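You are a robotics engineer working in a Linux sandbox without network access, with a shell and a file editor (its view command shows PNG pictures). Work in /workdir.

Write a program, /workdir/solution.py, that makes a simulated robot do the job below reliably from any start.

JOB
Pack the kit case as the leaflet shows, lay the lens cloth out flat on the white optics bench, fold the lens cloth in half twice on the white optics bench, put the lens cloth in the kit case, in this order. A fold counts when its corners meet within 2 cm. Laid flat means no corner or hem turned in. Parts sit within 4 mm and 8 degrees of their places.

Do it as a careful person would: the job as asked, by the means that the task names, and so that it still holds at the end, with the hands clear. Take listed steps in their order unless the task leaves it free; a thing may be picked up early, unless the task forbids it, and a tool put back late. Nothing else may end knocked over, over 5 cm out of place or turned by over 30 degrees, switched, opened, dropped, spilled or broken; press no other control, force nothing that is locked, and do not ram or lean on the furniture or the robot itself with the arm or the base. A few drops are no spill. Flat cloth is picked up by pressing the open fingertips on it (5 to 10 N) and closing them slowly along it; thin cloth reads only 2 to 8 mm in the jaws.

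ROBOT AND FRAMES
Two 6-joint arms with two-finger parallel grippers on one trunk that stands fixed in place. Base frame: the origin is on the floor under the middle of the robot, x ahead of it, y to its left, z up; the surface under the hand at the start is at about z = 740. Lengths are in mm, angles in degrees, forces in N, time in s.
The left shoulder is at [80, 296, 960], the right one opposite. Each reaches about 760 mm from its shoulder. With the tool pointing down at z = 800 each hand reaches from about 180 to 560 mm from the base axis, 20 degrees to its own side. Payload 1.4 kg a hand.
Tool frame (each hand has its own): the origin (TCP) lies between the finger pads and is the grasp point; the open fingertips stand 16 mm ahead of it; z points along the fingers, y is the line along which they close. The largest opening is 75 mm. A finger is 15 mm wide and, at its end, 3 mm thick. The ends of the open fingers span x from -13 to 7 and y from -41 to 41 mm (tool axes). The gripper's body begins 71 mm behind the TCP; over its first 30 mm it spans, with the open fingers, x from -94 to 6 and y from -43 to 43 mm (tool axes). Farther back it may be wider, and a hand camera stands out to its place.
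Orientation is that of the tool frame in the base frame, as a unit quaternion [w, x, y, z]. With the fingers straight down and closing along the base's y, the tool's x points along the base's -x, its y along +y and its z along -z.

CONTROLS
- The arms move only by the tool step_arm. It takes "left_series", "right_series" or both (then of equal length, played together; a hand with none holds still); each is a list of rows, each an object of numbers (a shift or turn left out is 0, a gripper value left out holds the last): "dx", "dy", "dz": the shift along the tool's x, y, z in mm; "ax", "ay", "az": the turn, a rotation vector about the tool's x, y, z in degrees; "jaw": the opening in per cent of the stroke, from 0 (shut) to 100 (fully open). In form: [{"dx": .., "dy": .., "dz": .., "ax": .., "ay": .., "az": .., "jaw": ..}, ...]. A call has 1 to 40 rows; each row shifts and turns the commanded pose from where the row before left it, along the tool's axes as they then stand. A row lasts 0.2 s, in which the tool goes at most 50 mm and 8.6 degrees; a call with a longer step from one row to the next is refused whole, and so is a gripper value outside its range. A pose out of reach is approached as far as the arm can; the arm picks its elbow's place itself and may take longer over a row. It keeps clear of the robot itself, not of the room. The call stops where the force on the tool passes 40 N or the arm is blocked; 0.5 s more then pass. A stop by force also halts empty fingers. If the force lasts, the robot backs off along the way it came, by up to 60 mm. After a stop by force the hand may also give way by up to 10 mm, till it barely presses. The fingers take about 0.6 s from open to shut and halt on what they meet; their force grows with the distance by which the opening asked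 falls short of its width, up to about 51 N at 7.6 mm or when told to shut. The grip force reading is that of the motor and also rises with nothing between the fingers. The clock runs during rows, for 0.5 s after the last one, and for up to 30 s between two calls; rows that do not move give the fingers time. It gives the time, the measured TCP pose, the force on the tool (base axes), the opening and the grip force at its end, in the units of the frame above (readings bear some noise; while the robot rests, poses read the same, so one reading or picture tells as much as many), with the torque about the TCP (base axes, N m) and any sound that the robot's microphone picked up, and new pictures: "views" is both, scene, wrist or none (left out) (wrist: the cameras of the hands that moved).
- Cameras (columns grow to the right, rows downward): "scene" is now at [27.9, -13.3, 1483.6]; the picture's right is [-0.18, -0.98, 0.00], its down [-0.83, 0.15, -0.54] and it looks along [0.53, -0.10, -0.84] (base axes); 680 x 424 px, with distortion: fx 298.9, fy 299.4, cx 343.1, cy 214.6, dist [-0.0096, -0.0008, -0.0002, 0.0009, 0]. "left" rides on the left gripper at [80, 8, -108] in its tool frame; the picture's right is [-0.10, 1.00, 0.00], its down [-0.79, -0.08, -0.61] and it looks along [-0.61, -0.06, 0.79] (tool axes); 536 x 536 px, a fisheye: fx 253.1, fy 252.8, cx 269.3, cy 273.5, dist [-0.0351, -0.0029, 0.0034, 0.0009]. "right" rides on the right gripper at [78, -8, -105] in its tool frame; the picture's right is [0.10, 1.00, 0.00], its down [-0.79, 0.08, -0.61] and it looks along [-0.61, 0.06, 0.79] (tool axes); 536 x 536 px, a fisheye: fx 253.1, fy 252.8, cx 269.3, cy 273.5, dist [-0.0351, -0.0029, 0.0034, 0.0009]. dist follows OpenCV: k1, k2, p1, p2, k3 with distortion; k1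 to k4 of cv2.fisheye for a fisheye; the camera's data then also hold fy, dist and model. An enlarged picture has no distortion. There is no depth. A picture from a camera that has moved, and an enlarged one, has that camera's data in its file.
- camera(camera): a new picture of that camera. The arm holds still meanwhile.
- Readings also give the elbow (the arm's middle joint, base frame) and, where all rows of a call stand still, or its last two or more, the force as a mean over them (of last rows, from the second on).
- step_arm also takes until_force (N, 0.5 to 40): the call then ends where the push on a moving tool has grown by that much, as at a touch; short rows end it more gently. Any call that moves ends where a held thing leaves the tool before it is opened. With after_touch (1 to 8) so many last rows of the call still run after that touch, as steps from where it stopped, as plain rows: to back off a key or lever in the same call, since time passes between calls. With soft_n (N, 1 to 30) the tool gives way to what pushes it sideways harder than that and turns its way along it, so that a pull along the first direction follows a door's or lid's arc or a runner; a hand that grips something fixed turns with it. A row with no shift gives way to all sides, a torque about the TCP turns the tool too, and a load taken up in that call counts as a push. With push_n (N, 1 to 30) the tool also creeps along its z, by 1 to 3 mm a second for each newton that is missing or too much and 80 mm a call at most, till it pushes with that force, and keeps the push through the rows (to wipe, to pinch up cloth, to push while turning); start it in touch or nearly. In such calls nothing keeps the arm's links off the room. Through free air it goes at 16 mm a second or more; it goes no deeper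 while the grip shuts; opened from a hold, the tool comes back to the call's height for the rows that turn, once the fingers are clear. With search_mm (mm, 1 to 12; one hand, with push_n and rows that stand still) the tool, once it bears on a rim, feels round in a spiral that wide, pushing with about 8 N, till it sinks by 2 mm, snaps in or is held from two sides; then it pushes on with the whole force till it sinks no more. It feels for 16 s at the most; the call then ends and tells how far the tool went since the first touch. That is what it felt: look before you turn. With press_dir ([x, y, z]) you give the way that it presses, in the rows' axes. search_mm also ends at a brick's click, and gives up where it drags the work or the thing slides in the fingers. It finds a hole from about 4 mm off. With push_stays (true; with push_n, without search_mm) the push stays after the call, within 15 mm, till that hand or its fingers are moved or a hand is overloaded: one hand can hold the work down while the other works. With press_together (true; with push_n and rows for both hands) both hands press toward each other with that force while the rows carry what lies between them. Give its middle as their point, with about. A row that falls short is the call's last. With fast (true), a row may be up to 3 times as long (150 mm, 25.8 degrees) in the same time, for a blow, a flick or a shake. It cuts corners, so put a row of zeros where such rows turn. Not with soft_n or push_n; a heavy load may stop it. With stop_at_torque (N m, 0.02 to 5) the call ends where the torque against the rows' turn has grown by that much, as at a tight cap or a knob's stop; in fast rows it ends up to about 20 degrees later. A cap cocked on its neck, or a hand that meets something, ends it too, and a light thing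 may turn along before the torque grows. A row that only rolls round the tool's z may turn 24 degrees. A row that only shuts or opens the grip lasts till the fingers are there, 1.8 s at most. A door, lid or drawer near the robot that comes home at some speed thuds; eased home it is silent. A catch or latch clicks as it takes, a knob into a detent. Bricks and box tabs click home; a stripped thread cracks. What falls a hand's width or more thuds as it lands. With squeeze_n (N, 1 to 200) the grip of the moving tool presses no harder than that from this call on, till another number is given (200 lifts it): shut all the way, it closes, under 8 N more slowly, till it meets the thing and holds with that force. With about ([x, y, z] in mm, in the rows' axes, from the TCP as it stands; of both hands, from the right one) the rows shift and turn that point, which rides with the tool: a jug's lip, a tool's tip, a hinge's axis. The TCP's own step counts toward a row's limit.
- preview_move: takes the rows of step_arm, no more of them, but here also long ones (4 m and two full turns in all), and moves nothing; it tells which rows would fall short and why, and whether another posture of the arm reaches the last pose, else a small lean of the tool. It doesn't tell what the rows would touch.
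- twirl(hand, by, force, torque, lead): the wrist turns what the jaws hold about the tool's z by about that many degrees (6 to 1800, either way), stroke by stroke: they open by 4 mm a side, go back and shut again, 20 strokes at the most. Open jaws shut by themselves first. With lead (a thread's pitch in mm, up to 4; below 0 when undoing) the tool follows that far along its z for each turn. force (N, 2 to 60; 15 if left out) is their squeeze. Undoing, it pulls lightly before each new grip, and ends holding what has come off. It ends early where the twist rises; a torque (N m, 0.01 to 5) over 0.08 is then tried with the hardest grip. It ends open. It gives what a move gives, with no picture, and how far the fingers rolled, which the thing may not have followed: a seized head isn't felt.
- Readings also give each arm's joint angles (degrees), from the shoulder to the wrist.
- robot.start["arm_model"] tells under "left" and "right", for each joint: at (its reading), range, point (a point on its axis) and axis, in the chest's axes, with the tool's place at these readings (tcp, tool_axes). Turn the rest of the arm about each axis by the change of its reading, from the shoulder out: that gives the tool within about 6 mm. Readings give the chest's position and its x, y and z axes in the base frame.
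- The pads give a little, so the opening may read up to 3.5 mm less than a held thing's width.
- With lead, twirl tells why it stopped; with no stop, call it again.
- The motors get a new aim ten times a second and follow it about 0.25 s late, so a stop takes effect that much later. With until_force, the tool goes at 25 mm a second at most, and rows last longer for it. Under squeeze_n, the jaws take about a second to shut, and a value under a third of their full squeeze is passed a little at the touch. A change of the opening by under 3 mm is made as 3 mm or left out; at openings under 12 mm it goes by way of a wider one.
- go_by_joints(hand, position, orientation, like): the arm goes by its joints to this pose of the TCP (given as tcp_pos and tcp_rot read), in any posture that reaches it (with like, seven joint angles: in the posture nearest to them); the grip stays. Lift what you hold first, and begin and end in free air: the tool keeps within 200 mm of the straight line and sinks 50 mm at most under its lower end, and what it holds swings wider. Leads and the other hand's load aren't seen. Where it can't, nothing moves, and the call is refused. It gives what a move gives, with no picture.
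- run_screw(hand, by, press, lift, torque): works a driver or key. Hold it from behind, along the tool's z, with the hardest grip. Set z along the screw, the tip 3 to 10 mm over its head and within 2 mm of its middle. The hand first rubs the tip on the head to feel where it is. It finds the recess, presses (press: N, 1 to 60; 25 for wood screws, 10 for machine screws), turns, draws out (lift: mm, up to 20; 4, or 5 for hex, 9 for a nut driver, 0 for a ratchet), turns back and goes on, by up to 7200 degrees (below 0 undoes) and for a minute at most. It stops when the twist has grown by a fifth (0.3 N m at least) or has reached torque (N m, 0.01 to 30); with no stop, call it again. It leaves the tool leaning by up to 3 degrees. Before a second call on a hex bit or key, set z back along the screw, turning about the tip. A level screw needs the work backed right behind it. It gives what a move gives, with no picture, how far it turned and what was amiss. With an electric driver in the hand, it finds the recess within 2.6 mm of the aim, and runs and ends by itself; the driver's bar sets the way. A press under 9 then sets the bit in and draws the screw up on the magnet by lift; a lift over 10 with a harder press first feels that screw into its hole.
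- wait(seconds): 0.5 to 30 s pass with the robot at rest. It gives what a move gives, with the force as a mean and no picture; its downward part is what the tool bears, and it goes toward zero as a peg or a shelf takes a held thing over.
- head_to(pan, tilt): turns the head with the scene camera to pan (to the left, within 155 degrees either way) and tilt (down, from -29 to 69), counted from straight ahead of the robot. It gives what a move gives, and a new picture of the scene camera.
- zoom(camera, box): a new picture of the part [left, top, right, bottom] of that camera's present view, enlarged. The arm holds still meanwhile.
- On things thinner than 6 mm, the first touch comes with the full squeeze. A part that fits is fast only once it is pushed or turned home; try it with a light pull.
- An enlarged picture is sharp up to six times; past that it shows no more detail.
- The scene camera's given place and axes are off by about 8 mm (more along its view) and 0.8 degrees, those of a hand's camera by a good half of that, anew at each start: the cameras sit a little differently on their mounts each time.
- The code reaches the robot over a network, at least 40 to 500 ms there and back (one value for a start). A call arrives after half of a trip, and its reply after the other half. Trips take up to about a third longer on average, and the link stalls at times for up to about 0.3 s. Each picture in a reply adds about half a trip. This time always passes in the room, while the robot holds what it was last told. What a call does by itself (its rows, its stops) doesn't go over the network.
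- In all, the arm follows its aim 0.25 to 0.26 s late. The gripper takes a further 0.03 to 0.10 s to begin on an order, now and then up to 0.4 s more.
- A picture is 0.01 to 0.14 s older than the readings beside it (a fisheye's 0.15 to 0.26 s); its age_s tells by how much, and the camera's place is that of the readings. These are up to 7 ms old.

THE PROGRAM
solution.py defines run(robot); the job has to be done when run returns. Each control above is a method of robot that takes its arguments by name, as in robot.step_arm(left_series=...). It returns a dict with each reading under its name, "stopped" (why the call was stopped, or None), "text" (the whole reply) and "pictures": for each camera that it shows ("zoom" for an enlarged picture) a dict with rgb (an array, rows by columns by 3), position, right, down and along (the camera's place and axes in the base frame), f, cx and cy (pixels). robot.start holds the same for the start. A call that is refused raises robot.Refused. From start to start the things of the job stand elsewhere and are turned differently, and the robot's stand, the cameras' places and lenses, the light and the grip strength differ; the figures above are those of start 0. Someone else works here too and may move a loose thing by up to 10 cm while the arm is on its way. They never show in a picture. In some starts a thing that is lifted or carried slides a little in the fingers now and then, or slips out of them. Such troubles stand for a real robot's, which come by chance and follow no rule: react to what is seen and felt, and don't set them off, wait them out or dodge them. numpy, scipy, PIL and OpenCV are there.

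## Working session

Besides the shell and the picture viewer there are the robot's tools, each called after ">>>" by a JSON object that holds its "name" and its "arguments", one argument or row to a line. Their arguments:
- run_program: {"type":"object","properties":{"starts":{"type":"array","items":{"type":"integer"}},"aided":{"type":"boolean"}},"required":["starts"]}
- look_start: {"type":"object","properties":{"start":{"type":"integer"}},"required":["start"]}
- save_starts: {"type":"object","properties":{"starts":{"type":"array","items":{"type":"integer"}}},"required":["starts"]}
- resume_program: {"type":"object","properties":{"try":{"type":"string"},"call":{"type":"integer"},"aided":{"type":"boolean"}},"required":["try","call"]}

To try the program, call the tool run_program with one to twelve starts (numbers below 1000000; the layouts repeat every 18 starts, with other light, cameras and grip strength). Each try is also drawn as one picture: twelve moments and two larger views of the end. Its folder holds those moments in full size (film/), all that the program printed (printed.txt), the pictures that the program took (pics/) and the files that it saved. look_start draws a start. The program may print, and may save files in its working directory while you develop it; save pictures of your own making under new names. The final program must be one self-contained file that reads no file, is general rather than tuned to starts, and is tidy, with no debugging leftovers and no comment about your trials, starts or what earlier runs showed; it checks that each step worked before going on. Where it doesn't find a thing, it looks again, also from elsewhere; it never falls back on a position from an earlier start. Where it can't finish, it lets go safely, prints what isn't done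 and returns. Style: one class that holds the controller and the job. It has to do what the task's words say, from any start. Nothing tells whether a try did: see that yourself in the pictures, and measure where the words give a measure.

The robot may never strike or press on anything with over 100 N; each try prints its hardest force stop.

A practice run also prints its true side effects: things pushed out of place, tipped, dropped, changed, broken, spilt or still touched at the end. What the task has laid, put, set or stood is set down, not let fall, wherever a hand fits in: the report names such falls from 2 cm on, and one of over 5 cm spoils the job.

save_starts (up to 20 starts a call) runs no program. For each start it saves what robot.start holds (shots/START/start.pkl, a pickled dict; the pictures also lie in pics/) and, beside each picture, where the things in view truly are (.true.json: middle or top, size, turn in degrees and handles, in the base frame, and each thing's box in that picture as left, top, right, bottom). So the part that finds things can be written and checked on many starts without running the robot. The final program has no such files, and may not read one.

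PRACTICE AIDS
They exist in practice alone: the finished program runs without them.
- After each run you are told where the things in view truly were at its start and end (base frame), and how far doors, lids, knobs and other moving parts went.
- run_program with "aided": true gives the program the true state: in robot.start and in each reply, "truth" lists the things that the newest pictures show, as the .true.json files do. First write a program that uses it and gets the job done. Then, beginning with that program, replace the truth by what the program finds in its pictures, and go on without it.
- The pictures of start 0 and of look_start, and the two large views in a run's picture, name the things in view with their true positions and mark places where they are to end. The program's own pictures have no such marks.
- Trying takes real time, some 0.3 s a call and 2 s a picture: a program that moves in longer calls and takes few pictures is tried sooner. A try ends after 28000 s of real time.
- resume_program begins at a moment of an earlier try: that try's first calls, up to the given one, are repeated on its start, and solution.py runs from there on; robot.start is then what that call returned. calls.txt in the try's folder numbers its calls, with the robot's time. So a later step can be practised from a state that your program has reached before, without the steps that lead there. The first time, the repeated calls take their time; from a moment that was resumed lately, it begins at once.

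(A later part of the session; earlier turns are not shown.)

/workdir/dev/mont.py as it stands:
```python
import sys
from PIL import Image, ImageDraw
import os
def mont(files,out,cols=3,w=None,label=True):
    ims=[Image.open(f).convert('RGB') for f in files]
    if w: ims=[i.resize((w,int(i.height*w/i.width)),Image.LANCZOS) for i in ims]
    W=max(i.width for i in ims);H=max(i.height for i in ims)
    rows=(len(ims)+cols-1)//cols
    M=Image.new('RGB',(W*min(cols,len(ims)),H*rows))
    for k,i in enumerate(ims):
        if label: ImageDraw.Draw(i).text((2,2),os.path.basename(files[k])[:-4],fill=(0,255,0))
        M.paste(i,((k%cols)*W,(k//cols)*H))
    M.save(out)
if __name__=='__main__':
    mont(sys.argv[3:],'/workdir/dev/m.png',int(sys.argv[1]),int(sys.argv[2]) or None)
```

```bash
cd /workdir; cat src/30_find.py src/50_see_cloth.py src/60_cloth.py; sed -n 88,112p src/10_core.py
```

```text
    # ------------------------------------------------------------------ finding things

    def find_pattern(self, pattern, corner, down):
        """The pose on the bench in which a brightness pattern fits the scene best, and its correlation.

        In the thing's own frame, the pattern's rows begin at corner and follow each other along down.
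        """
        shades = np.array([list(map(float, row)) for row in pattern.split()])
        rows, columns = np.indices(shades.shape).reshape(2, -1, 1) + 0.5
        cells = corner + 30 * rows * down - 30 * columns * np.array([0, 1, 0])
        shades = unit(shades.ravel() - shades.mean())
        image = blur(self.scene["rgb"].min(2), 2.5)
        best = (-1, np.array([550, 0, BENCH]), 0)
        for step, count, yaws in ((16, 20, (-20, -7, 7, 20)), (3, 6, range(-8, 9, 2))):
            _, middle, facing = best
            spots = middle + grid(np.arange(-count, count), np.arange(-2 * count, 2 * count), 0).reshape(-1, 3) * step
            for yaw in facing + np.array(yaws):
                seen = sample(image, self.project(self.scene, spots[:, None] + cells @ turn(UP * yaw).T))
                seen -= seen.mean(1, keepdims=True)
                score = seen @ shades / np.hypot(length(seen), 8 * np.sqrt(len(cells)))
                best = max(best, (score.max(), spots[score.argmax()], yaw), key=lambda entry: entry[0])
        return frame(best[1], turn(UP * best[2])), best[0]

    def find_front_edge(self):
        """Walks from the case toward the robot till the bench's white ends."""
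        case = self.place("case")
        view = self.close_up(box((150, case[0]), (case[1] + 150, case[1] + 500), (BENCH,)))
        xs = np.arange(case[0], 150, -1.0)
        pixels = self.project(view, grid(xs, case[1] + np.arange(150, 500, 5)))
        profile = np.percentile(sample(view["rgb"].min(2), pixels), 70, axis=1)
        return xs[np.argmax(np.r_[profile[:-1] < 0.8 * np.median(profile[:80]), True])]

    def spot(self, name):
        """Places on the bench where the scene picture shows something like this part, the likeliest first."""
        points = grid(np.arange(190, 860, 3), np.arange(-720, 720, 3), BENCH + 0.6 * HEIGHT[name])
        pixels = self.project(self.scene, points)
        like, blue, dark = (sample(coloured(self.scene, key), pixels, 0) for key in (name, "camera", "lens"))
        free = np.all([length((points - self.place(other))[..., :2]) > 28 * (other != name) for other in self.things], 0)
        like = free & (like if name in CAPS else blue | dark)
        gaudy = free & sample(self.scene["hsv"][1] > 0.3, pixels, 0) & ~like
        score = blur(like, 2.5) - 1.5 * blur(like, 10) - blur(gaudy, 10)
        peaks = (score == ndimage.maximum_filter(score, 13)) & (score > 0.12) & in_picture(self.scene, pixels)
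        score += blur(blue, 5) * {"camera": 2, "lens": -1}.get(name, 0)
        spots = points[peaks][np.argsort(-score[peaks])]
        return [at_height(point, BENCH) for point in spots if not self.hidden(self.scene, point)]

    def find_part(self, name):
        """Looks for a part that stands on the bench, and checks its outline in an enlarged picture."""
        for spot in self.spot(name)[:4]:
            view = self.close_up(spot + box((-50, 50), (-50, 50), (0, 50)))
            trials = []
            for yaw in (0, 30, 60) if name == "camera" else (0,):
                self.put(name, frame(spot, turn(UP * yaw)), [5, 5, 0, 0, 0, 15 * (name == "camera")])
                before = self.belief()
                trials.append((self.observe(view, [name], 3).get(name, 0), self.belief()))
                self.restore(before)
            share, belief = max(trials, key=lambda trial: trial[0])
            if share > 0.76:
                self.restore(belief)
                return True
        self.things.pop(name, None)
        return False

    def find_case(self):
        case, _ = self.find_pattern(CASE_PRINT, np.array([178, 135, 30]), np.array([-1, 0, 0]))
        view = self.close_up(apply(case, 1.25 * SHAPES["case"][0]))
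        if "case" in self.things and self.observe(view, ["case"]).get("case", 0) > 0.7:
            return True
        self.put("case", case, [6, 6, 0, 0, 0, 3])
        return self.observe(view, ["case"], 4).get("case", 0) > 0.6

    def look_for(self, *names):
        """Finds the leaflet, the case and these parts, turning the head elsewhere if need be."""
        self.park(SIDE)
        missing = ["case", *names]
        for aside in (0, -250, 250, -100):
            self.face([480, aside, BENCH])
            leaflet, fit = self.find_pattern(LEAFLET_PRINT, 298 * LEAFLET_SLOPE + [0, 210, 0], -LEAFLET_SLOPE)
            if fit > 0.6:
                self.leaflet = leaflet
            if self.leaflet is not None and self.find_case():
                missing = [name for name in missing if name != "case" and not self.find_part(name)]
            if not missing:
                return
        raise Setback("not found: " + ", ".join(missing))

    def survey(self):
        """Finds all things and learns the errors of both arms."""
        self.look_for(*PARTS)
        self.front_edge = self.find_front_edge()
        for hand in SIDE:
            self.park(set(SIDE) - {hand})
            self.calibrate(hand)

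    def calibrate(self, hand):
        """Shows a hand's camera the things from several poses, from which the filter learns the arm's errors."""
        side = SIDE[hand]
        middle = np.mean([self.place(name) for name in self.things], 0)
        middle[0] = min(middle[0], self.leaflet[0, 3] - 80, 480)
        bearing = heading(middle - SHOULDER * [1, side, 1])
        known = 0
        for back, height, swing, tilt, roll in ((110, 900, 0, 10, 0), (130, 870, 40, 20, 0), (60, 870, -20, 25, 12),
                                                (150, 850, 10, 0, -12), (50, 920, 45, 15, 10)):
            yaw = bearing + side * swing
            pose = frame(at_height(middle - back * toward(yaw), height), tool_axes(yaw, tilt, roll))
            while slack(hand, pose) < 20 and pose[0, 3] > 250:
                pose = shifted(pose, -10 * toward(bearing))
            view = self.view(self.travel({hand: [pose]}, rest=1, views="wrist"), hand)
            before = self.belief()
            shares = self.observe(view, starts=6 if known < 2 else 2)
            if known or sum(shares.get(name, 0) > 0.7 for name in self.things) >= min(3, len(self.things)):
                known += 1
            else:
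                self.restore(before)
        if known < 2:
            raise Setback("the %s hand's camera did not recognise the things" % hand)

    # ------------------------------------------------------------------ seeing the cloth

    def hem(self, view):
        """The cloth's outline as points 2 mm apart, anticlockwise, and which of them border on something bright."""
        mask = cv2.morphologyEx(coloured(view, "cloth").astype(np.uint8), cv2.MORPH_CLOSE, disc(2))
        rims = [rim[:, 0] for rim in cv2.findContours(mask, cv2.RETR_EXTERNAL, cv2.CHAIN_APPROX_NONE)[0]]
        rims = [rim for rim in rims if len(rim) > 60 and length(self.on_level(view, rim.mean(0)) - [450, 0, BENCH]) < 750]
        if not rims:
            raise Setback("the cloth is not in sight")
        pixels = ndimage.gaussian_filter1d(max(rims, key=cv2.contourArea).astype(float), 0.8, 0, mode="wrap")
        points = self.on_level(view, pixels, BENCH + 2)
        run = np.cumsum(length(points - np.roll(points, 1, 0)))
        points = np.transpose([np.interp(np.arange(0, run[-1], 2.0), run, axis, period=run[-1]) for axis in points.T])
        outward = np.cross(unit(np.roll(points, -2, 0) - np.roll(points, 2, 0)), UP)
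        beside = self.project(view, points + 4 * outward)
        return points, in_picture(view, beside) & ~sample(coloured(view, "lens"), beside, 0)

    def corners(self, view):
        """The pointed places of the cloth's outline: tip, heading outward, and how unlike a true corner each is."""
        points, free = self.hem(view)
        ahead, behind = ([np.roll(points, side * step, 0) for step in (3, 8, 13)] for side in (-1, 1))
        first, second = unit(ahead[2] - ahead[0]), unit(behind[2] - behind[0])
        angle = np.degrees(np.arctan2(np.cross(first, second)[:, 2], (first * second).sum(1))) % 360
        jut = np.cross(points - behind[0], unit(ahead[0] - behind[0]))[:, 2]
        jut += np.cross(points - behind[1], unit(ahead[1] - behind[1]))[:, 2]
        found = []
        for i in np.flatnonzero((jut == ndimage.maximum_filter1d(jut, 11, mode="wrap")) & (jut > 7) & free):
            bent = sum(abs(np.cross(way[i], spot[i] - side[0][i])[2])
                       for way, side in ((first, ahead), (second, behind)) for spot in (points, side[1]))
            found.append(Corner(points[i], heading(-first[i] - second[i]), abs(angle[i] - 88) / 15 + bent / 3))
        return found

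    # ------------------------------------------------------------------ handling cloth

    def tip(self, hand):
        return apply(self.pose(hand), TIP)

    def upright(self, hand, point, yaw, roll=0):
        """A pose with the fingertips side by side at a point, tilted and turned no more than the reach needs."""
        options = sorted(itertools.product(range(0, 43, 6), (0, 10, -10, 20, -20)), key=lambda o: o[0] + 0.7 * abs(o[1]))
        turns = [tool_axes(yaw + swing, tilt, roll) for tilt, swing in options]
        return self.first_in_reach(hand, [frame(point - axes @ TIP + 6 * abs(axes[2, 0]) * UP, axes) for axes in turns], 7)

    def pinch_poses(self, hand, grasp):
        """The poses of a hand while it shuts on an edge: the inner finger rests on the cloth, the outer on the bench."""
        point, out, yaw, depth, thickness, span = grasp
        on_edge = depth < span
        middle = at_height(point, BENCH + thickness / 2) + (span / 2 - depth) * toward(out)
        pose = self.upright(hand, middle, yaw, 3.5 * on_edge * np.sign(wrap(yaw - out)))
        return [shifted(pose, -0.4 * on_edge * span * (1 - share) * toward(out)) for share in CLOSING]

    def pinch(self, grasps, force=7):
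        """Presses the open fingertips on edges of the cloth and closes them slowly."""
        ways = {hand: self.pinch_poses(hand, grasp) for hand, grasp in grasps.items()}
        span = max(grasp[-1] for grasp in grasps.values())
        self.rise(ways, BENCH + 60)
        self.travel({hand: [shifted(way[0], 60 * UP), shifted(way[0], 24 * UP)] for hand, way in ways.items()}, jaw=span)
        self.move({hand: way[:1] for hand, way in ways.items()}, pace=10, relative=True)
        self.press({hand: way[0] for hand, way in ways.items()}, TIP, [force])
        loads = -force * UP * np.minimum(np.arange(len(CLOSING))[::-1, None] / 3, 1)
        self.play({hand: [self.loaded(hand, self.command_for(hand, pose), TIP, load) for pose, load in zip(way, loads)]
                   for hand, way in ways.items()}, span * CLOSING, squeeze_n=200)

    def let_go(self, outs):
        """Opens the fingers so that only the outer one moves, and brushes the edge outward with the inner one."""
        steps = {}
        for hand, out in outs.items():
            lag = self.aim[hand][:3, 3] - self.read_pose(hand)[:3, 3]
            poses = [shifted(self.pose(hand), lag + shift * toward(out) + lift * UP)
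                     for shift, lift in ((2, 0), (8, 0), (14, 0), (20, 0), (27, 0), (34, 2), (38, 12), (38, 28), (34, 45))]
            steps[hand] = [self.command_for(hand, self.leaning(hand, pose)) for pose in poses]
        self.play(steps, (0, 12, 24, 36))

    def lead(self, ways, pace=30, **options):
        """Leads fingertips through lists of (point, yaw)."""
        paths = {hand: [self.leaning(hand, frame(point, tool_axes(yaw)) @ frame(-TIP), 7) for point, yaw in way]
                 for hand, way in ways.items()}
        return self.travel(paths, pace=pace, **options)
    def belief(self):
        return self.mean.copy(), self.cov.copy(), dict(self.things), dict(self.slots)

    def restore(self, belief):
        self.mean, self.cov, self.things, self.slots = (item.copy() for item in belief)

    def forget_play(self, hand, travel):
        """What the arm's model leaves unexplained holds only near the posture where it was seen."""
        slot, kept = self.slots[hand + " play"], np.exp(-travel / 0.7)
        self.mean[slot] *= kept
        self.cov[slot] *= kept
        self.cov[:, slot] *= kept
        self.doubt(hand + " play", self.PLAY * np.sqrt(1 - kept ** 2))

    def put(self, name, pose, spread, parent=None):
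        """Notes that a thing is about at this pose, and rides with a hand or another thing if given."""
        self.things[name] = (parent, inverse(self.pose(parent)) @ pose)
        self.reset(name, spread)

    def true_pose(self, hand, posture, mean):
        zero, gain, base, play = (mean[self.slots[hand + term]] for term in (" zero", " gain", " base", " play"))
        pose = chain(hand, posture + np.radians(zero + gain * (posture - MID_POSTURE)))[0]
        foot = SHOULDER * [1, SIDE[hand], 1]
        return shifted(nudge(base) @ shifted(pose, -foot), foot) @ nudge(play)
```

```bash
cd /workdir; cat exp/dev.py exp/e17.py; cat dev/mk.sh dev/v.sh dev/ed.py; ls exp runs
```

```text
import pickle, time, traceback
np.set_printoptions(precision=1, suppress=True, linewidth=200)
_LOG = open('out.txt', 'w')
def say(*a):
    _LOG.write(' '.join(('%.2f' % x if isinstance(x, float) else str(x)) for x in a) + '\n'); _LOG.flush()
TN = {'case': 'kit case', 'camera': 'vision camera', 'lens': 'camera lens', 'dust cap': 'dust cap', 'lens cap': 'lens cap'}
class Dev(KitPacker):
    def __init__(s, robot):
        s.log = []; s.T = {}; s.npic = 0; s.t0 = time.time()
        s.note('start', {}, robot.start)
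        if 'scene' not in robot.start.get('pictures', {}): robot.start.setdefault('pictures', {})['scene'] = {}
        super().__init__(robot)
    def note(s, name, args, r):
        for t in r.get('truth') or []:
            if 'centre' in t or 'bench' in t['name']: s.T[t['name']] = t
        s.log.append(dict(name=name, args=args, r=r))
    def state(s): return pickle.dumps({k: v for k, v in s.__dict__.items() if k not in ('robot', 'log', 'reply', 'scene')} | {'scene': {k: v for k, v in s.scene.items() if k not in ('hsv', 'shades', 'rgb')}})
    def call(s, control, **a):
        s.log[-1]['state'] = s.state()
        r = super().call(control, **a); s.note(control, a, r)
        n = len(s.log) - 1
        if control == 'step_arm':
            for h in SIDE:
                if h + '_series' in a:
                    p = s.pose(h); z = p[:3, 2]
                    say(n, 't%.0f/%.0f' % (r['t'], time.time() - s.t0), h[0], p[:3, 3], 'yaw %.0f tilt %.0f' % (heading(p[:3, 1]) - 90, np.degrees(np.arccos(-z[2]))), 'F', np.array(r[h + '_contact_force']).round().astype(int), 'op %.1f' % r[h + '_opening'],
                        ' '.join('%s=%s' % (k[:5], v) for k, v in a.items() if 'series' not in k and k not in ('press_dir', 'views')), 'REACH' * any('out of reach' in k for k in r), (r['stopped'] or '')[:60], r.get('heard', ''))
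        else: say(n, control, a)
        return r
    def errors(s, names):
        return {n: (apply(s.pose(n), UP * HEIGHT[n] / 2) - s.T[TN[n]]['centre']).round(1).tolist() for n in names if n in s.things and TN[n] in s.T}
    def observe(s, view, names=None, starts=0):
        h = view['camera']; a = s.pose(h) if h in SIDE else None
        o = super().observe(view, names, starts)
        say('    obs', h[0], ' '.join('%s%d' % (k.replace('dust cap', 'Y').replace('lens cap', 'R')[:3], 100 * v) for k, v in o.items()), np.r_[gap(a, s.pose(h))] if h in SIDE else '')
        return o
    def resume(s, run, n):
        L = pickle.load(open('/workdir/runs/%s/log.pkl' % run, 'rb')); st = pickle.loads(L[n]['state']); st.pop('t0'); st.pop('npic')
        s.log = [dict(name='pad', r={})] * n + s.log
        s.__dict__.update(st); s.scene['rgb'] = np.zeros((424, 680, 3), np.uint8)
    def save(s):
        s.log[-1]['state'] = s.state(); pickle.dump(s.log, open('log.pkl', 'wb'))
def run(robot):
    k = Dev(robot)
    try: main(k)
    except Exception: say(traceback.format_exc()); print('EXC')
    finally: k.save()
def _cl(s, tag='', at=None, half=230):
    at = np.array([420, 60, 740.]) if at is None else np.array(at, float)
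    v = s.close_up(at + box((-half, half), (-half, half), (0,))); t = s.T['lens cloth']; s.npic += 1
    im = v['rgb'][..., ::-1].copy(); cv2.putText(im, '%d %s' % (len(s.log) - 1, tag), (5, 22), 0, .8, (255, 0, 0), 2); cv2.imwrite('c%02d.png' % s.npic, im)
    c = np.array(t['own_corners']) + (s.place('case') - s.T['kit case']['centre']) * [1, 1, 0]
    say('CLOTH', len(s.log) - 1, tag, c.round().astype(int).tolist(), t['lies_open'], t['top_z'], 'sides', length(c - np.roll(c, -1, 0)).round(), {k: v for k, v in t.items() if k not in ('name', 'centre', 'corners', 'top_z', 'own_corners', 'lies_open', 'box')} or '')
    return c
Dev.cl = _cl
def _w(s, hand, tag='', half=65):
    c = s.project(s.view(s.robot.start, hand) if 0 else s.picture(hand), s.tip(hand)).astype(int).tolist() if 0 else [265 if hand == 'left' else 273, 265]
    v = s.view(s.call('zoom', camera=hand, box=[c[0] - half, c[1] - half, c[0] + half, c[1] + half]), hand, 'zoom'); s.npic += 1
    im = cv2.resize(v['rgb'][..., ::-1], (680, 680))[128:552].copy(); cv2.putText(im, '%d %s' % (len(s.log) - 1, tag), (5, 42), 0, 1.2, (255, 0, 0), 2); cv2.imwrite('c%02d.png' % s.npic, im)
Dev.w = _w
def _wf(s, v, tag=''):
    im = cv2.resize(v['rgb'][..., ::-1], (680, 680))[20:444].copy(); s.npic += 1; cv2.putText(im, '%d %s' % (len(s.log) - 1, tag), (5, 42), 0, 1.2, (255, 120, 0), 2); cv2.imwrite('c%02d.png' % s.npic, im)
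Dev.wf = _wf
L,R='left','right'; Y=70; X=285; EDGE=269
def quad(k):
    cs=k.corners(k.close_up([X+150,Y+30,740]+box((-210,200),(-240,240),(0,))))
    return [max(cs,key=lambda c:c.tip@d).tip for d in ([1,1,0],[1,-1,0],[-1,1,0],[-1,-1,0])]
def grasp(k,spec,span=48):
    for i in range(3):
        k.pinch({h:(t,o,y,d+4*i,th,span) for h,(t,o,y,d,th) in spec.items()}); say('NOTE op',[k.opening(h) for h in spec])
        for h in spec: k.w(h,'op %.1f'%k.opening(h),90)
        spec={h:s for h,s in spec.items() if k.opening(h)<.6}
        if not spec: return
    raise Setback('grasp')
def both(k,*way,y=Y,**kw): return k.lead({h:[([x,y+SIDE[h]*w/2,z],SIDE[h]*yaw) for x,z,w,yaw in way] for h in SIDE},**kw)
def near(k):
    q=quad(k); a=heading(q[2]-q[3])-90; grasp(k,{h:(t,a+135*SIDE[h],a-135*SIDE[h],25,2) for h,t in zip(SIDE,q[2:])})
def lay(k):
    near(k); both(k,(380,900,262,-110),(380,1045,268,-90),(EDGE-30,1045,270,-90),(EDGE-30,990,270,-90),rest=2); k.cl('hang',[300,Y,850],200)
    both(k,(EDGE+60,950,272,-85),(X+240,790,274,-60),pace=20)
    k.travel({h:[k.upright(h,np.array([X+285,Y+137*SIDE[h],747]),-45*SIDE[h])] for h in SIDE},pace=15)
    k.let_go({h:45*SIDE[h] for h in SIDE}); k.park(SIDE); k.cl('laid',[X+150,Y,740],190)
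def fold1(k):
    near(k); both(k,(255,760,274,-125),pace=12); q=quad(k); k.cl('drawn',[X+120,Y,740],190)
    b=heading(q[0]-q[1])-90; out={h:toward(b+45*SIDE[h]) for h in SIDE}; far=dict(zip(SIDE,q)); st={h:k.tip(h) for h in SIDE}
    way=lambda *w:{h:[(at_height(st[h]+s*(far[h]-12*out[h]-st[h]),740+z),b-yaw*SIDE[h]) for s,z,yaw in w] for h in SIDE}
    r=k.lead(way((.12,70,120),(.35,135,105),(.55,150,85),(.8,110,65),(1,50,50)),pace=20,rest=1,views='wrist')
    for h in SIDE:
        v=k.view(r,h); k.wf(v,'pre'); c=min(k.corners(v),key=lambda c:length(c.tip-far[h])+5*c.flaw); say('NOTE moved',h,c.tip-far[h],c.flaw)
        if length(c.tip-far[h])<45: far[h]=c.tip
    r=k.lead(way((1.02,25,45),(1,9,45)),pace=10,views='wrist'); k.wf(k.view(r,L),'down')
    k.let_go({h:heading(out[h]) for h in SIDE}); k.park(SIDE); k.cl('fold1',[460,Y,740],150)
def fold2(k):
    q=quad(k); m=(q[0]+q[2])/2; g=(q[1]+q[3])/2; along=unit(m-g); a=heading(along)-90
    grasp(k,{L:(m,a+90,a,32,4)}); k.lead({L:[(k.tip(L)+90*along+12*UP,a)]},pace=15); st=k.tip(L); q=quad(k); g=(q[1]+q[3])/2
    way=lambda *w:{L:[(at_height(st+s*(g+14*along-st),740+z),a) for s,z in w]}
    r=k.lead(way((.12,70),(.35,135),(.55,150),(.8,110),(1,55)),pace=20,views='wrist'); k.wf(k.view(r,L),'pre'); k.cl('pre',[460,Y+60,740],150)
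    r=k.lead(way((1.02,30),(1,16)),pace=15,views='wrist'); k.wf(k.view(r,L),'down')
    k.let_go({L:a-90}); k.park(SIDE); k.cl('fold2',[460,Y+20,740],100)
def main(k):
    k.resume('023_start4',260); k.let_go({h:45*SIDE[h] for h in SIDE}); k.park(SIDE); k.cl('laid',[X+150,Y,740],190); fold1(k); fold2(k)
#!/bin/bash
cd /workdir; if [ $# = 0 ]; then cat src/[0-9]*.py > solution.py; else cat src/[0-9]*.py exp/dev.py "$@" > solution.py; fi; python3 -m py_compile solution.py; python3 -m pyflakes solution.py 2>/dev/null | grep -v redefin | head
#!/bin/bash
# v.sh [run prefix] [cols] [width]: montage of c*.png + CLOTH lines of the newest run
cd /workdir; d=$(ls -d runs/${1}* | tail -1); echo $d; grep -E "CLOTH|Error|SETB|REACH|stopped|File|NOTE" $d/out.txt | cut -c1-170; python3 dev/mont.py ${2:-4} ${3:-400} $d/c[0-9]*.png
def sub(f,*pairs):
    p='/workdir/src/'+f if not f.startswith('/') else f; s=open(p).read()
    for a,b in zip(pairs[::2],pairs[1::2]):
        assert s.count(a)==1,(s.count(a),a[:80]); s=s.replace(a,b)
    open(p,'w').write(s)
def meth(f,name,new):
    """replace a whole def (method or function) by new text"""
    import re
    p='/workdir/src/'+f if not f.startswith('/') else f; s=open(p).read()
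    m=re.search(r'^( *)(@staticmethod\n *)?def %s\('%name,s,re.M); ind=m.group(1)
    e=re.compile(r'\n\n+(?= {0,%d}\S)'%len(ind)).search(s,m.end())
    end=e.start() if e else len(s.rstrip('\n'))
    s=s[:m.start()]+new.strip('\n')+s[end:] if new.strip() else s[:m.start()]+s[e.end() if e else len(s):]
    open(p,'w').write(s)
exp:
base.py
dev.py
e1.py
e10.py
e11.py
e12.py
e13.py
e14.py
e15.py
e16.py
e17.py
e18.py
e2.py
e3.py
e4.py
e5.py
e6.py
e7.py
e8.py
e9.py

runs:
002_start0
003_start0
004_start0
004_start12
004_start3
004_start9
005_start9
006_start1
006_start10
006_start16
007_start3
007_start9
008_start9
009_start0
009_start1
009_start10
009_start16
009_start2
009_start4
010_start1
010_start10
010_start4
011_start4
012_start4
013_start4
014_start4
015_start4
016_start4
017_start4
018_start4
019_start4
020_start4
021_start4
022_start4
023_start4
024_start4
025_start4
```

```bash
cd /workdir; cat src/40_pack.py; cat exp/e16.py exp/e5.py; cat dev/lib.py | head -60
```

```text
    # ------------------------------------------------------------------ packing the parts

    TILTS = (12, 22, 32, 42)

    def seat(self, name):
        base, place = SEATS[name]
        return self.pose(base) @ frame(place)

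    def holding(self, name, goal):
        """The pose of the hand that holds a part when the part is at the goal."""
        return goal @ inverse(self.pose(name)) @ self.pose(self.things[name][0])

    def ease(self, hand, pose, body, ignore):
        """How comfortably a hand gets down to this pose; below 0 it cannot."""
        leeway = min(self.leeway(hand, pose), self.leeway(hand, shifted(pose, 60 * UP)))
        if leeway < 0:
            return -1
        room = min(self.clearance(apply(pose, body) + lift * UP, ignore) for lift in (0, 25, 60))
        swing = abs(wrap(heading(pose[:3, 1]) - 90 - np.degrees(joints(hand, pose)[0])))
        return -1 if room < 1 else 100 + min(leeway, 30) + 4 * min(room, 12) - 0.3 * swing

    def best_turn(self, hand, name, in_hand, goal):
        """The goal, turned as the part's symmetry allows so that it suits the hand best, and how well it does."""
        body, ignore = self.hand_points(hand, WIDTH[name] + 14), (name, "case", SEATS[name][0])
        goals = [goal @ frame(axes=turn(UP * yaw)) for yaw in range(0, 360, 90 if name == "camera" else 15)]
        scores = [self.ease(hand, option @ inverse(in_hand), body, ignore) for option in goals]
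        return goals[np.argmax(scores)], max(scores)

    def choose_grasp(self, hand, name, goal):
        """The tool pose in which to grasp a standing part so that it can be set down at the goal, or None."""
        part = self.pose(name)
        body = self.hand_points(hand, WIDTH[name] + 22)
        options = []
        for yaw in heading(part[:3, 0]) + np.arange(0, 360, 90 if name == "camera" else 15):
            for tilt in self.TILTS:
                axes = tool_axes(yaw, tilt)
                position = part[:3, 3] - axes @ [-2, 0, 8]
                position[2] = part[2, 3] + (3 if name in CAPS else 25) - (axes @ [7, 0, 16])[2]
                if slack(hand, frame(position, axes)) > -19:
                    options.append((self.ease(hand, frame(position, axes), body, (name,)), frame(position, axes), tilt))
        options = sorted((option for option in options if option[0] > 0), key=lambda option: -option[0])
        best, best_score = None, 0
        for wanted in self.TILTS:
            for score, grasp, tilt in [option for option in options if option[2] == wanted][:1]:
                at_goal = self.best_turn(hand, name, inverse(grasp) @ part, goal)[1]
                if at_goal > 0 and score + at_goal - 0.7 * tilt > best_score:
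                    best, best_score = grasp, score + at_goal - 0.7 * tilt
        return best

    def route(self, hand, target, body, ignore, floor):
        """Poses on the straight way to the target, each as low as the things below it and the floor allow."""
        start = self.pose(hand)
        count = int(max(length(np.array(gap(start, target))) / [25, 8])) + 2
        poses = [blend(start, target, share) for share in np.linspace(0, 1, count)]
        heights = []
        for pose in poses:
            points, z = apply(pose, body) - pose[2, 3] * UP, floor
            while self.clearance(points + z * UP, ignore) < 20 and z < floor + 75:
                z += 5
            heights.append(z)
        heights = ndimage.maximum_filter1d(heights, 3)
        poses = [frame(at_height(pose[:3, 3], z), pose[:3, :3]) for pose, z in zip(poses, heights)]
        for pose in poses[1:-1]:
            while pose[0, 3] > 300 and (self.clearance(apply(pose, body), self.things) < 15 or slack(hand, pose) < -17):
                pose[0, 3] -= 10
        return poses + [target]

    def pick(self, hand, name, grasp):
        """Grasps a standing part, watching it with the hand's camera on the way down."""
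        offset, wide = inverse(self.pose(name)) @ grasp, WIDTH[name] + 22
        hover = shifted(grasp, 60 * UP)
        way = self.route(hand, hover, self.hand_points(hand, wide), (), max(hover[2, 3], min(self.place(hand)[2], 880)))
        for lift in (60, 32, 0):
            target = shifted(self.pose(name) @ offset, lift * UP)
            if lift == 60:
                reply = self.travel({hand: way}, jaw=wide, rest=1, views="wrist")
            else:
                reply = self.travel({hand: [target]}, pace=10, relative=lift == 0, rest=1, views="wrist")
            self.doubt(name, [0.7, 0.7, 0, 0, 0, 0])
            if self.observe(self.view(reply, hand), starts=2 * (lift == 60)).get(name, 0) < 0.5:
                raise Setback("the %s is not where it was" % name)
        if self.place(hand)[2] - target[2, 3] > 5:
            raise Setback("the hand did not get down to the " + name)
        self.grip([hand], WIDTH[name] + 12, WIDTH[name] + 4, 0, 0, squeeze_n=30)
        if abs(self.opening(hand) - WIDTH[name] + 1.5) > 4:
            raise Setback("the %s was not grasped squarely" % name)
        in_hand = inverse(self.pose(hand)) @ self.pose(name)
        in_hand[:3, :3], in_hand[1, 3] = offset[:3, :3].T, 0
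        self.put(name, self.pose(hand) @ in_hand, [1.5, 1, 2, 1.5, 1.5, 0.5], hand)
        reply = self.rise([hand], self.place(hand)[2] + 15, pace=8, rest=1, views="wrist")
        self.observe(self.view(reply, hand), starts=2)
        self.check_hold(hand, name)

    def check_hold(self, hand, name):
        if self.opening(hand) < WIDTH[name] - 4.5:
            raise Setback("the %s slipped in the fingers" % name)

    def carry(self, hand, name, goal):
        """Carries a part, low over the bench, to a goal pose."""
        in_hand = inverse(self.pose(hand)) @ self.pose(name)
        load = apply(in_hand, np.r_[ring(20, 0), ring(10, 0), ring(20, HEIGHT[name])])
        body = np.r_[self.hand_points(hand, WIDTH[name]), load]
        floor = self.place(hand)[2] - self.place(name)[2] + BENCH + 14
        self.travel({hand: self.route(hand, self.holding(name, goal), body, (name,), floor)}, pace=26)
        self.check_hold(hand, name)

    def inspect_hold(self, hand, name):
        """Sees from two sides how a part sits in the fingers, and that the case is where it was."""
        for spread in (1, 6):
            self.doubt(name, spread * np.array([1, 1, 1.5, 1.5, 1.5, 0.3]))
            views = self.picture(hand), self.close_up(self.place(name) + box((-70, 70), (-120, 120), (-30, 50)))
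            near, far = (self.observe(view, starts=2 * spread) for view in views)
            self.check_hold(hand, name)
            if min(near.get(name, 0), far.get(name, 1), max(near.get("case", 0), far.get("case", 0))) > 0.6:
                return
        raise Setback("the %s or the case is not as expected" % name)

    def touch_down(self, hand, name, goal):
        """Lowers a held part to a pose. Friction bends the way alike each time, so a miss is aimed off."""
        pose, bias = self.holding(name, goal), np.zeros(3)
        for _ in range(5):
            self.go(hand, shifted(pose, bias + 11 * UP), shifted(pose, bias - UP), pace=4)
            self.check_hold(hand, name)
            miss = (self.place(name) - goal[:3, 3]) * [1, 1, 0]
            if length(miss) < 0.8:
                break
            bias -= 0.7 * miss

    def release(self, hand, name, pose, parent=None):
        self.grip([hand], WIDTH[name] + 4, WIDTH[name] + 14)
        self.put(name, pose, [1.5, 1.5, 1.5, 2, 2, 2] if parent else [2, 2, 0, 0, 0, 3], parent)
        self.rise([hand], self.place(hand)[2] + 55, pace=12)

    def insert(self, hand, name):
        """Brings a held part over its seat, lowers it in and lets go."""
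        goal = self.best_turn(hand, name, inverse(self.pose(hand)) @ self.pose(name), self.seat(name))[0]
        turned, depth = inverse(self.seat(name)) @ goal, DEPTH[name]
        self.carry(hand, name, shifted(goal, (depth + 22) * UP))
        for attempt in range(6):
            self.inspect_hold(hand, name)
            goal = self.seat(name) @ turned
            self.touch_down(hand, name, shifted(goal, depth * UP + 1.3 * (attempt > 1) * toward(90 * attempt)))
            foot = (inverse(self.pose(hand)) @ self.pose(name))[:3, 3]
            home = shifted(self.pose(hand), (goal[2, 3] - self.place(name)[2]) * UP)
            if name in CAPS:
                self.listen(name, self.press({hand: shifted(home, 2 * UP)}, foot, [9, 9, 1]))
                break
            self.go(hand, shifted(home, (depth - 12) * UP), pace=3, relative=True)
            if self.place(name)[2] - goal[2, 3] < depth - 6:
                self.go(hand, home, pace=4, relative=True)
                self.press({hand: home}, foot, [3, 0.5])
                break
            self.travel({hand: [shifted(home, (depth + 16) * UP)]}, pace=6)
        else:
            raise Setback("the %s did not go in" % name)
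        self.check_hold(hand, name)
        self.release(hand, name, goal, SEATS[name][0])

    def listen(self, cap, reply):
        if any(sound in str(reply.get("heard")) for sound in ("snap", "click")):
            self.clicked.add(cap)

    def press_home(self, name, forces, aside=(0, 0, 0)):
        """Presses on a part's top with shut fingertips, harder and harder, till it clicks."""
        hand, tip = "right", np.array([4, 0, 16])
        top = apply(self.pose(name), HEIGHT[name] * UP) + aside
        for tilt in (10, 15, 20, 25, 30):
            axes = tool_axes(heading(top - SHOULDER * [1, -1, 1]), tilt)
            pose = frame(top - axes @ tip, axes)
            if self.leeway(hand, pose) > 20:
                break
        self.travel({hand: [shifted(pose, 35 * UP)]}, jaw=0, rest=2)
        self.travel({hand: [shifted(pose, 6 * UP)]}, pace=8, relative=True)
        for force in forces:
            reply = self.press({hand: pose}, tip, [force], rest=1)
            self.listen(name, reply)
            if reply["stopped"] or name in self.clicked:
                break
        if self.aim_known[hand]:
            self.press({hand: pose}, tip, [force / 2, 0])
        self.rise([hand], top[2] + 55, pace=12)

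    def misfit(self, name):
        """How far a part is seen to be from its seat, in mm."""
        self.doubt(name, [1, 1, 1, 2, 2, 1])
        seat = self.seat(name)[:3, 3]
        axes = tool_axes(heading(seat - SHOULDER * [1, -1, 1]), 22)
        reply = self.travel({"right": [frame(at_height(seat, BENCH + 135), axes)]}, jaw=70, rest=1, views="wrist")
        views = self.view(reply, "right"), self.close_up(seat + box((-70, 70), (-110, 110), (0, 50)))
        if max([self.observe(view, starts=2).get(name, 0) for view in views]) < 0.6:
            return np.inf
        offset = inverse(self.seat(name)) @ self.pose(name)
        return length(apply(offset, HEIGHT[name] * UP) - HEIGHT[name] * UP)

    def free_spot(self, name):
        """A place on the bench for a part, in easy reach of both hands."""
        spots = grid(np.arange(self.front_edge + 50, 500, 20), np.arange(-100, 101, 20)).reshape(-1, 3)
        return max(spots, key=lambda p: min(self.clearance(p[None], (name,)), 70) - 0.1 * length(p[:2] - [380, -20]))

    def set_down(self, hand, name, spot):
        """Stands a held part on the bench."""
        goal = self.best_turn(hand, name, inverse(self.pose(hand)) @ self.pose(name), spot)[0]
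        self.carry(hand, name, shifted(goal, 14 * UP))
        self.go(hand, self.holding(name, shifted(goal, -3 * UP)), pace=4)
        self.release(hand, name, goal)

    def fetch(self, name):
        """Takes a part into the right hand; the left hand first brings it within reach if need be."""
        grasp = self.choose_grasp("right", name, self.seat(name))
        if grasp is None:
            spot = frame(self.free_spot(name), turn(UP * 40))
            grasp = self.choose_grasp("left", name, spot)
            if grasp is None:
                raise Setback("no hand can grasp the " + name)
            self.park(["right"])
            self.pick("left", name, grasp)
            self.set_down("left", name, spot)
            self.look_for(name)
            grasp = self.choose_grasp("right", name, self.seat(name))
            if grasp is None:
                raise Setback("the right hand cannot grasp the " + name)
        self.pick("right", name, grasp)

    def pack(self, name):
        """Gets one part into its seat and sees that it is there."""
        if name not in self.things:
            self.look_for(name)
        if length(self.place(name) - self.seat(name)[:3, 3]) > 7:
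            self.fetch(name)
            self.insert("right", name)
        misfit = self.misfit(name)
        for attempt in range(4):
            if misfit > 8 or misfit < 3 and (name in self.clicked or name not in CAPS):
                break
            forces = (3, 10, 15, 20, 24, 27) if name in CAPS else (3, 8)
            self.press_home(name, forces, 5 * (attempt > 0) * toward(120 * attempt))
            misfit = self.misfit(name)
        if misfit > 3 and name not in self.clicked:
            raise Setback("the %s is not in its seat" % name)

    def recover(self, name):
        """Frees the hands after a setback with a part, and forgets where it was."""
        hand = self.things.get(name, [None])[0]
        if hand in SIDE and self.opening(hand) > WIDTH[name] - 9:
            self.rise([hand], BENCH + 100, pace=8)
            self.set_down(hand, name, frame(self.free_spot(name)))
        self.things.pop(name, None)
        for hand in SIDE:
            if self.place(hand)[2] < BENCH + 120:
                self.grip([hand], 52, 52)
                self.rise([hand], BENCH + 130, pace=15)
L,R='left','right'; Y=70; X=310
def quad(k):
    cs=k.corners(k.close_up([X+150,Y,740]+box((-210,200),(-220,200),(0,))))
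    return [max(cs,key=lambda c:c.tip@d).tip for d in ([1,1,0],[1,-1,0],[-1,1,0],[-1,-1,0])]
def grasp(k,spec,span=48,z=741,roll=4,least=.6):
    for i in range(3):
        p={h:k.upright(h,at_height(t+(span/2-d-5*i)*toward(o),z),yaw,-roll*np.sign(wrap(o-yaw))) for h,(t,o,yaw,d) in spec.items()}
        k.rise(p,790); k.travel({h:[shifted(p[h],60*UP)] for h in p},jaw=span)
        k.stroke(p,{h:-20*toward(spec[h][1]) for h in p},span,0,7); say('NOTE op',[k.opening(h) for h in p])
        spec={h:s for h,s in spec.items() if k.opening(h)<least}
        if not spec: return
    raise Setback('grasp')
def fold1(k):
    q=quad(k); a=heading(q[0]-q[1])-90; grasp(k,{h:(t,a+45*SIDE[h],a-45*SIDE[h],25) for h,t in zip(SIDE,q)}); q=quad(k)
    b=heading(q[2]-q[3])-90; goal={h:at_height(t-14*toward(b+135*SIDE[h]),749) for h,t in zip(SIDE,q[2:])}
    k.lead({h:[((k.tip(h)+goal[h])/2+120*UP,a-90*SIDE[h]),(goal[h],b-120*SIDE[h])] for h in SIDE},pace=20)
    k.grip(SIDE,14,40); k.rise(SIDE,800,pace=15); k.park(SIDE); k.cl('fold1',[X+75,Y,740],150)
def fold2(k):
    q=quad(k); m=(q[0]+q[2])/2; g=(q[1]+q[3])/2; along=unit(m-g); a=heading(along)-90
    grasp(k,{L:(m,a+90,a,26)},z=742,roll=6); k.w(L,'op %.1f'%k.opening(L),130)
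    goal=at_height(g+16*along,756)
    k.lead({L:[((k.tip(L)+goal)/2+120*UP,a)]},pace=20); k.cl('mid',[X+75,Y,740],150)
    k.lead({L:[(goal,a)]},pace=20); k.w(L,'down',180)
    k.grip([L],16,40); k.w(L,'open',180)
    k.rise([L],800,pace=15); k.park(SIDE); k.cl('fold2',[X+75,Y-75,740],100)
def stow(k):
    q=quad(k); o=heading(q[3]-q[0]); grasp(k,{R:(q[3],o,o+90,38)},span=56,z=744,roll=8); k.w(R,'op %.1f'%k.opening(R),130)
    T=apply(k.pose('case'),TRAY); d=toward(heading(k.pose('case')[:3,0])-135)
    k.lead({R:[(k.tip(R)-60*d+120*UP,-45),(k.tip(R)-90*d+250*UP,-45),(T-115*d+245*UP,-45)]},rest=3); k.cl('over',T+100*UP,150)
    k.lead({R:[(T-115*d+200*UP,-45),(T-60*d+160*UP,-45),(T+80*d+14*UP,-45)]},pace=15); k.w(R,'down',180)
    k.grip([R],22,40); k.rise([R],830,pace=15); k.park(SIDE); k.cl('stowed',T,120)
def main(k):
    k.resume('020_start4',247); fold1(k); fold2(k); stow(k)
def main(k):
    k.survey()
    for n in PARTS:
        for attempt in range(3):
            say('==',n)
            try: k.pack(n); break
            except Setback as e: say('SETBACK',e,k.T[TN[n]]['centre'],k.T[TN[n]]['tilt']); k.recover(n)
        else: return
    print(k.clicked)
_m=Dev.misfit
def misfit(s,n):
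    v=_m(s,n); say('  misfit',n,float(v),(inverse(s.seat(n))@s.pose(n))[:3,3]); return v
Dev.misfit=misfit
import glob, pickle, os, time, sys
os.environ['OMP_NUM_THREADS']=os.environ['OPENBLAS_NUM_THREADS']='1'
_src=''.join(open(f).read() for f in sorted(glob.glob('/workdir/src/[0-9]*.py')))
open('/tmp/_sol.py','w').write(_src)
exec(compile(_src,'/tmp/_sol.py','exec'))
np.set_printoptions(precision=1,suppress=True,linewidth=170)
TN={'case':'kit case','camera':'vision camera','lens':'camera lens','dust cap':'dust cap','lens cap':'lens cap'}
def load(d):
    log=pickle.load(open(d+'/log.pkl','rb')); T={}
    for n,r in log:
        for t in r.get('truth') or []:
            if 'centre' in t or 'bench' in t['name']: T.setdefault(t['name'],t)
    return log,T
class Fake:
    Refused=ValueError
    def __init__(s,start): s.start=start; s.next=None
    def any(s): return s.next
def feed(k,r): k.robot.next=r; k.call('any')
def overlay(k,view,names=None,z=2):
    names=names or list(k.things)+list(SIDE)
    im=cv2.resize(view['rgb'],None,fx=z,fy=z,interpolation=cv2.INTER_CUBIC)
    o,P,_,_=k.outline(view,names,k.mean)
    for i,n in enumerate(names):
        for u in k.project(view,apply(k.pose(n),P[o==i])): cv2.circle(im,(int(((u[0]+.5)*z-.5)*16),int(((u[1]+.5)*z-.5)*16)),14,(0,255,0),-1,cv2.LINE_AA,4)
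    return im
def show(ims,cols=3,out='/workdir/dev/m.png'):
    H=max(i.shape[0] for i in ims);W=max(i.shape[1] for i in ims); cols=min(cols,len(ims))
    M=np.zeros((H*((len(ims)+cols-1)//cols),W*cols,3),np.uint8)
    for j,i in enumerate(ims): M[j//cols*H:,j%cols*W:][:i.shape[0],:i.shape[1]]=i if i.ndim==3 else i[...,None]
    cv2.imwrite(out,M[...,::-1])
def whisk(k,view,names=None,z=2,gain=8,reach=4):
    names=names or list(k.things)+list(SIDE)
    im=cv2.resize(view['rgb'],None,fx=z,fy=z,interpolation=cv2.INTER_CUBIC)
    o,P,D,K=k.outline(view,names,k.mean); px=lambda u:tuple(int(((c+.5)*z-.5)*16) for c in u)
    for i,n in enumerate(names):
        if not (o==i).any(): continue
        u=k.project(view,apply(k.pose(n),P[o==i])); nn=unit(k.project(view,apply(k.pose(n),P[o==i]+.1*D[o==i]))-u)[:,::-1]*[1,-1]
        off,ok=k.find_edges(view,u,nn,K[o==i],np.full(len(u),float(reach)))
        for a,b,c,d in zip(u,nn,off,ok):
            if d: cv2.line(im,px(a),px(a+b*c*gain),(0,255,0),1,cv2.LINE_AA,4)
            else: cv2.circle(im,px(a),18,(0,0,255),-1,cv2.LINE_AA,4)
    return im
def L(run): return pickle.load(open(glob.glob('/workdir/runs/'+run+'/log.pkl')[0],'rb'))
def at(log,n):
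    """controller as it was right after call n returned (before any observe)"""
    k=KitPacker.__new__(KitPacker); k.robot=Fake(None); k.__dict__.update(pickle.loads(log[n-1]['state']))
    k.reply=[e['r'] for e in log[:n] if 'left_tcp_pos' in e['r']][-1]; feed(k,log[n]['r'])
    sc=[e['r'] for e in log[:n+1] if e['r'].get('pictures',{}).get('scene')]
    if sc: k.scene=k.view(sc[-1],'scene')
    p=log[n]['r'].get('pictures',{})
    return k,[k.view(log[n]['r'],'scene' if c=='zoom' else c,c) for c in p]
def truth(log,n,name):
    for e in log[n::-1]:
        for t in e['r'].get('truth') or []:
            if t['name']==TN.get(name,name) and 'centre' in t: return t
def crop(k,v,im,name,z,half=110):
    u=(k.project(v,apply(k.pose(name),UP*HEIGHT[name]/2))*z).astype(int); return cv2.getRectSubPix(im,(2*half,2*half),(float(u[0]),float(u[1])))
```

View /workdir/start0/pics/000_scene.png

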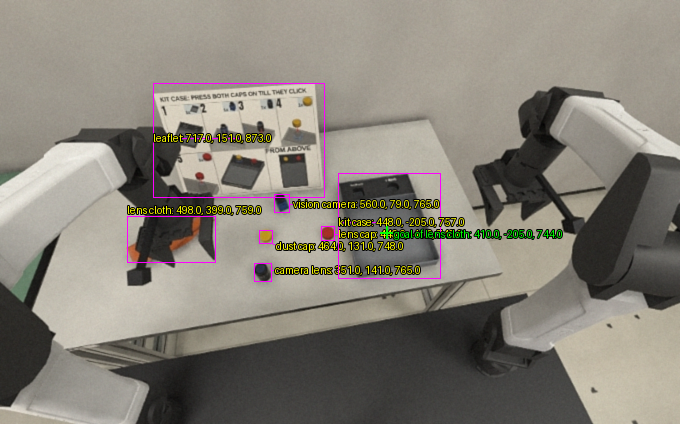

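```bash
cd /workdir; cat exp/e18.py; cut -c1-200 runs/025_start4/out.txt | grep -v preview_move | head -60
```

```text
def rows(a, poses):
    poses=[a]+poses; ch=[inverse(p)@q for p,q in zip(poses,poses[1:])]
    return [dict(zip(("dx","dy","dz","ax","ay","az"),np.r_[c[:3,3],turn_vector(c[:3,:3])].round(3).tolist())) for c in ch]
def main(k):
    k.park(SIDE); import re
    def test(tag,P):
        r=k.robot.preview_move(**{h+'_series':rows(k.aim[h],p) for h,p in P.items()}); t=r['text']
        m=re.search(r'row (\d+): ([^;]*)',t)
        if not m: say('NOTE',tag,'ok'); return
        i=int(m.group(1))-1; say('NOTE',tag,i,m.group(2)[-16:],*[(p[i][:3,3].round().tolist(),np.degrees(joints(h,p[i]))[:3].round().tolist()) for h,p in P.items()])
    for h in ('right','left'):
        for r,z in ((230,760),(330,760),(450,760),(330,1000)):
            s=SIDE[h]; test((h[0],r,z),{h:[frame(at_height(SHOULDER*[1,s,1]+(r-44.5)*toward(-s*a),z),tool_axes(-s*a)) for a in range(10,90,2)]})
    for x in (240,290,450):
        for yaw in (0,-45,-90,-130):
            test((x,yaw),{h:[frame([x,SIDE[h]*w/2,760],tool_axes(SIDE[h]*y)) for w,y in [(600,yaw/2)]+[(w,yaw) for w in range(400,60,-10)]] for h in SIDE})
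    for x in (240,290):
        test((x,'shift'),{h:[frame([x,y+SIDE[h]*w/2,760],tool_axes(SIDE[h]*yw)) for w,yw,y in [(600,-60,0)]+[(285,-125,y) for y in range(0,140,5)]] for h in SIDE})
1 t3/1 l [248.5 517.  980.2] yaw 30 tilt 6 F [-1 -2 -1] op 75.0    
1 t3/1 r [ 250.1 -514.3  979.1] yaw -30 tilt 6 F [-2  1 -1] op 75.0    
NOTE ('r', 230, 760) 15 the robot's body ([202.0, -181.0, 760.0], [40.0, 16.0, 131.0])
NOTE ('r', 330, 760) 24 the robot's body ([211.0, -58.0, 760.0], [58.0, 32.0, 106.0])
NOTE ('r', 450, 760) 29 the robot's body ([212.0, 76.0, 760.0], [68.0, 52.0, 66.0])
NOTE ('r', 330, 1000) ok
NOTE ('l', 230, 760) 15 the robot's body ([202.0, 181.0, 760.0], [-40.0, 16.0, 131.0])
NOTE ('l', 330, 760) 24 the robot's body ([211.0, 58.0, 760.0], [-58.0, 32.0, 106.0])
NOTE ('l', 450, 760) 29 the robot's body ([212.0, -76.0, 760.0], [-68.0, 52.0, 66.0])
NOTE ('l', 330, 1000) ok
NOTE (240, 0) ok
NOTE (240, -45) 18 et the other arm ([240.0, 115.0, 760.0], [-46.0, 27.0, 113.0]) ([240.0, -115.0, 760.0], [46.0, 27.0, 113.0])
NOTE (240, -90) ok
NOTE (240, -130) 1 the robot's body ([240.0, 200.0, 760.0], [-42.0, 12.0, 138.0]) ([240.0, -200.0, 760.0], [42.0, 12.0, 138.0])
NOTE (290, 0) ok
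NOTE (290, -45) 19 et the other arm ([290.0, 110.0, 760.0], [-40.0, 34.0, 102.0]) ([290.0, -110.0, 760.0], [40.0, 34.0, 102.0])
NOTE (290, -90) ok
NOTE (290, -130) ok
NOTE (450, 0) ok
NOTE (450, -45) ok
NOTE (450, -90) ok
NOTE (450, -130) 20 et the other arm ([450.0, 105.0, 760.0], [-32.0, 48.0, 75.0]) ([450.0, -105.0, 760.0], [32.0, 48.0, 75.0])
NOTE (240, 'shift') 1 the robot's body ([240.0, 142.0, 760.0], [-51.0, 19.0, 127.0]) ([240.0, -142.0, 760.0], [51.0, 19.0, 127.0])
NOTE (290, 'shift') ok
```

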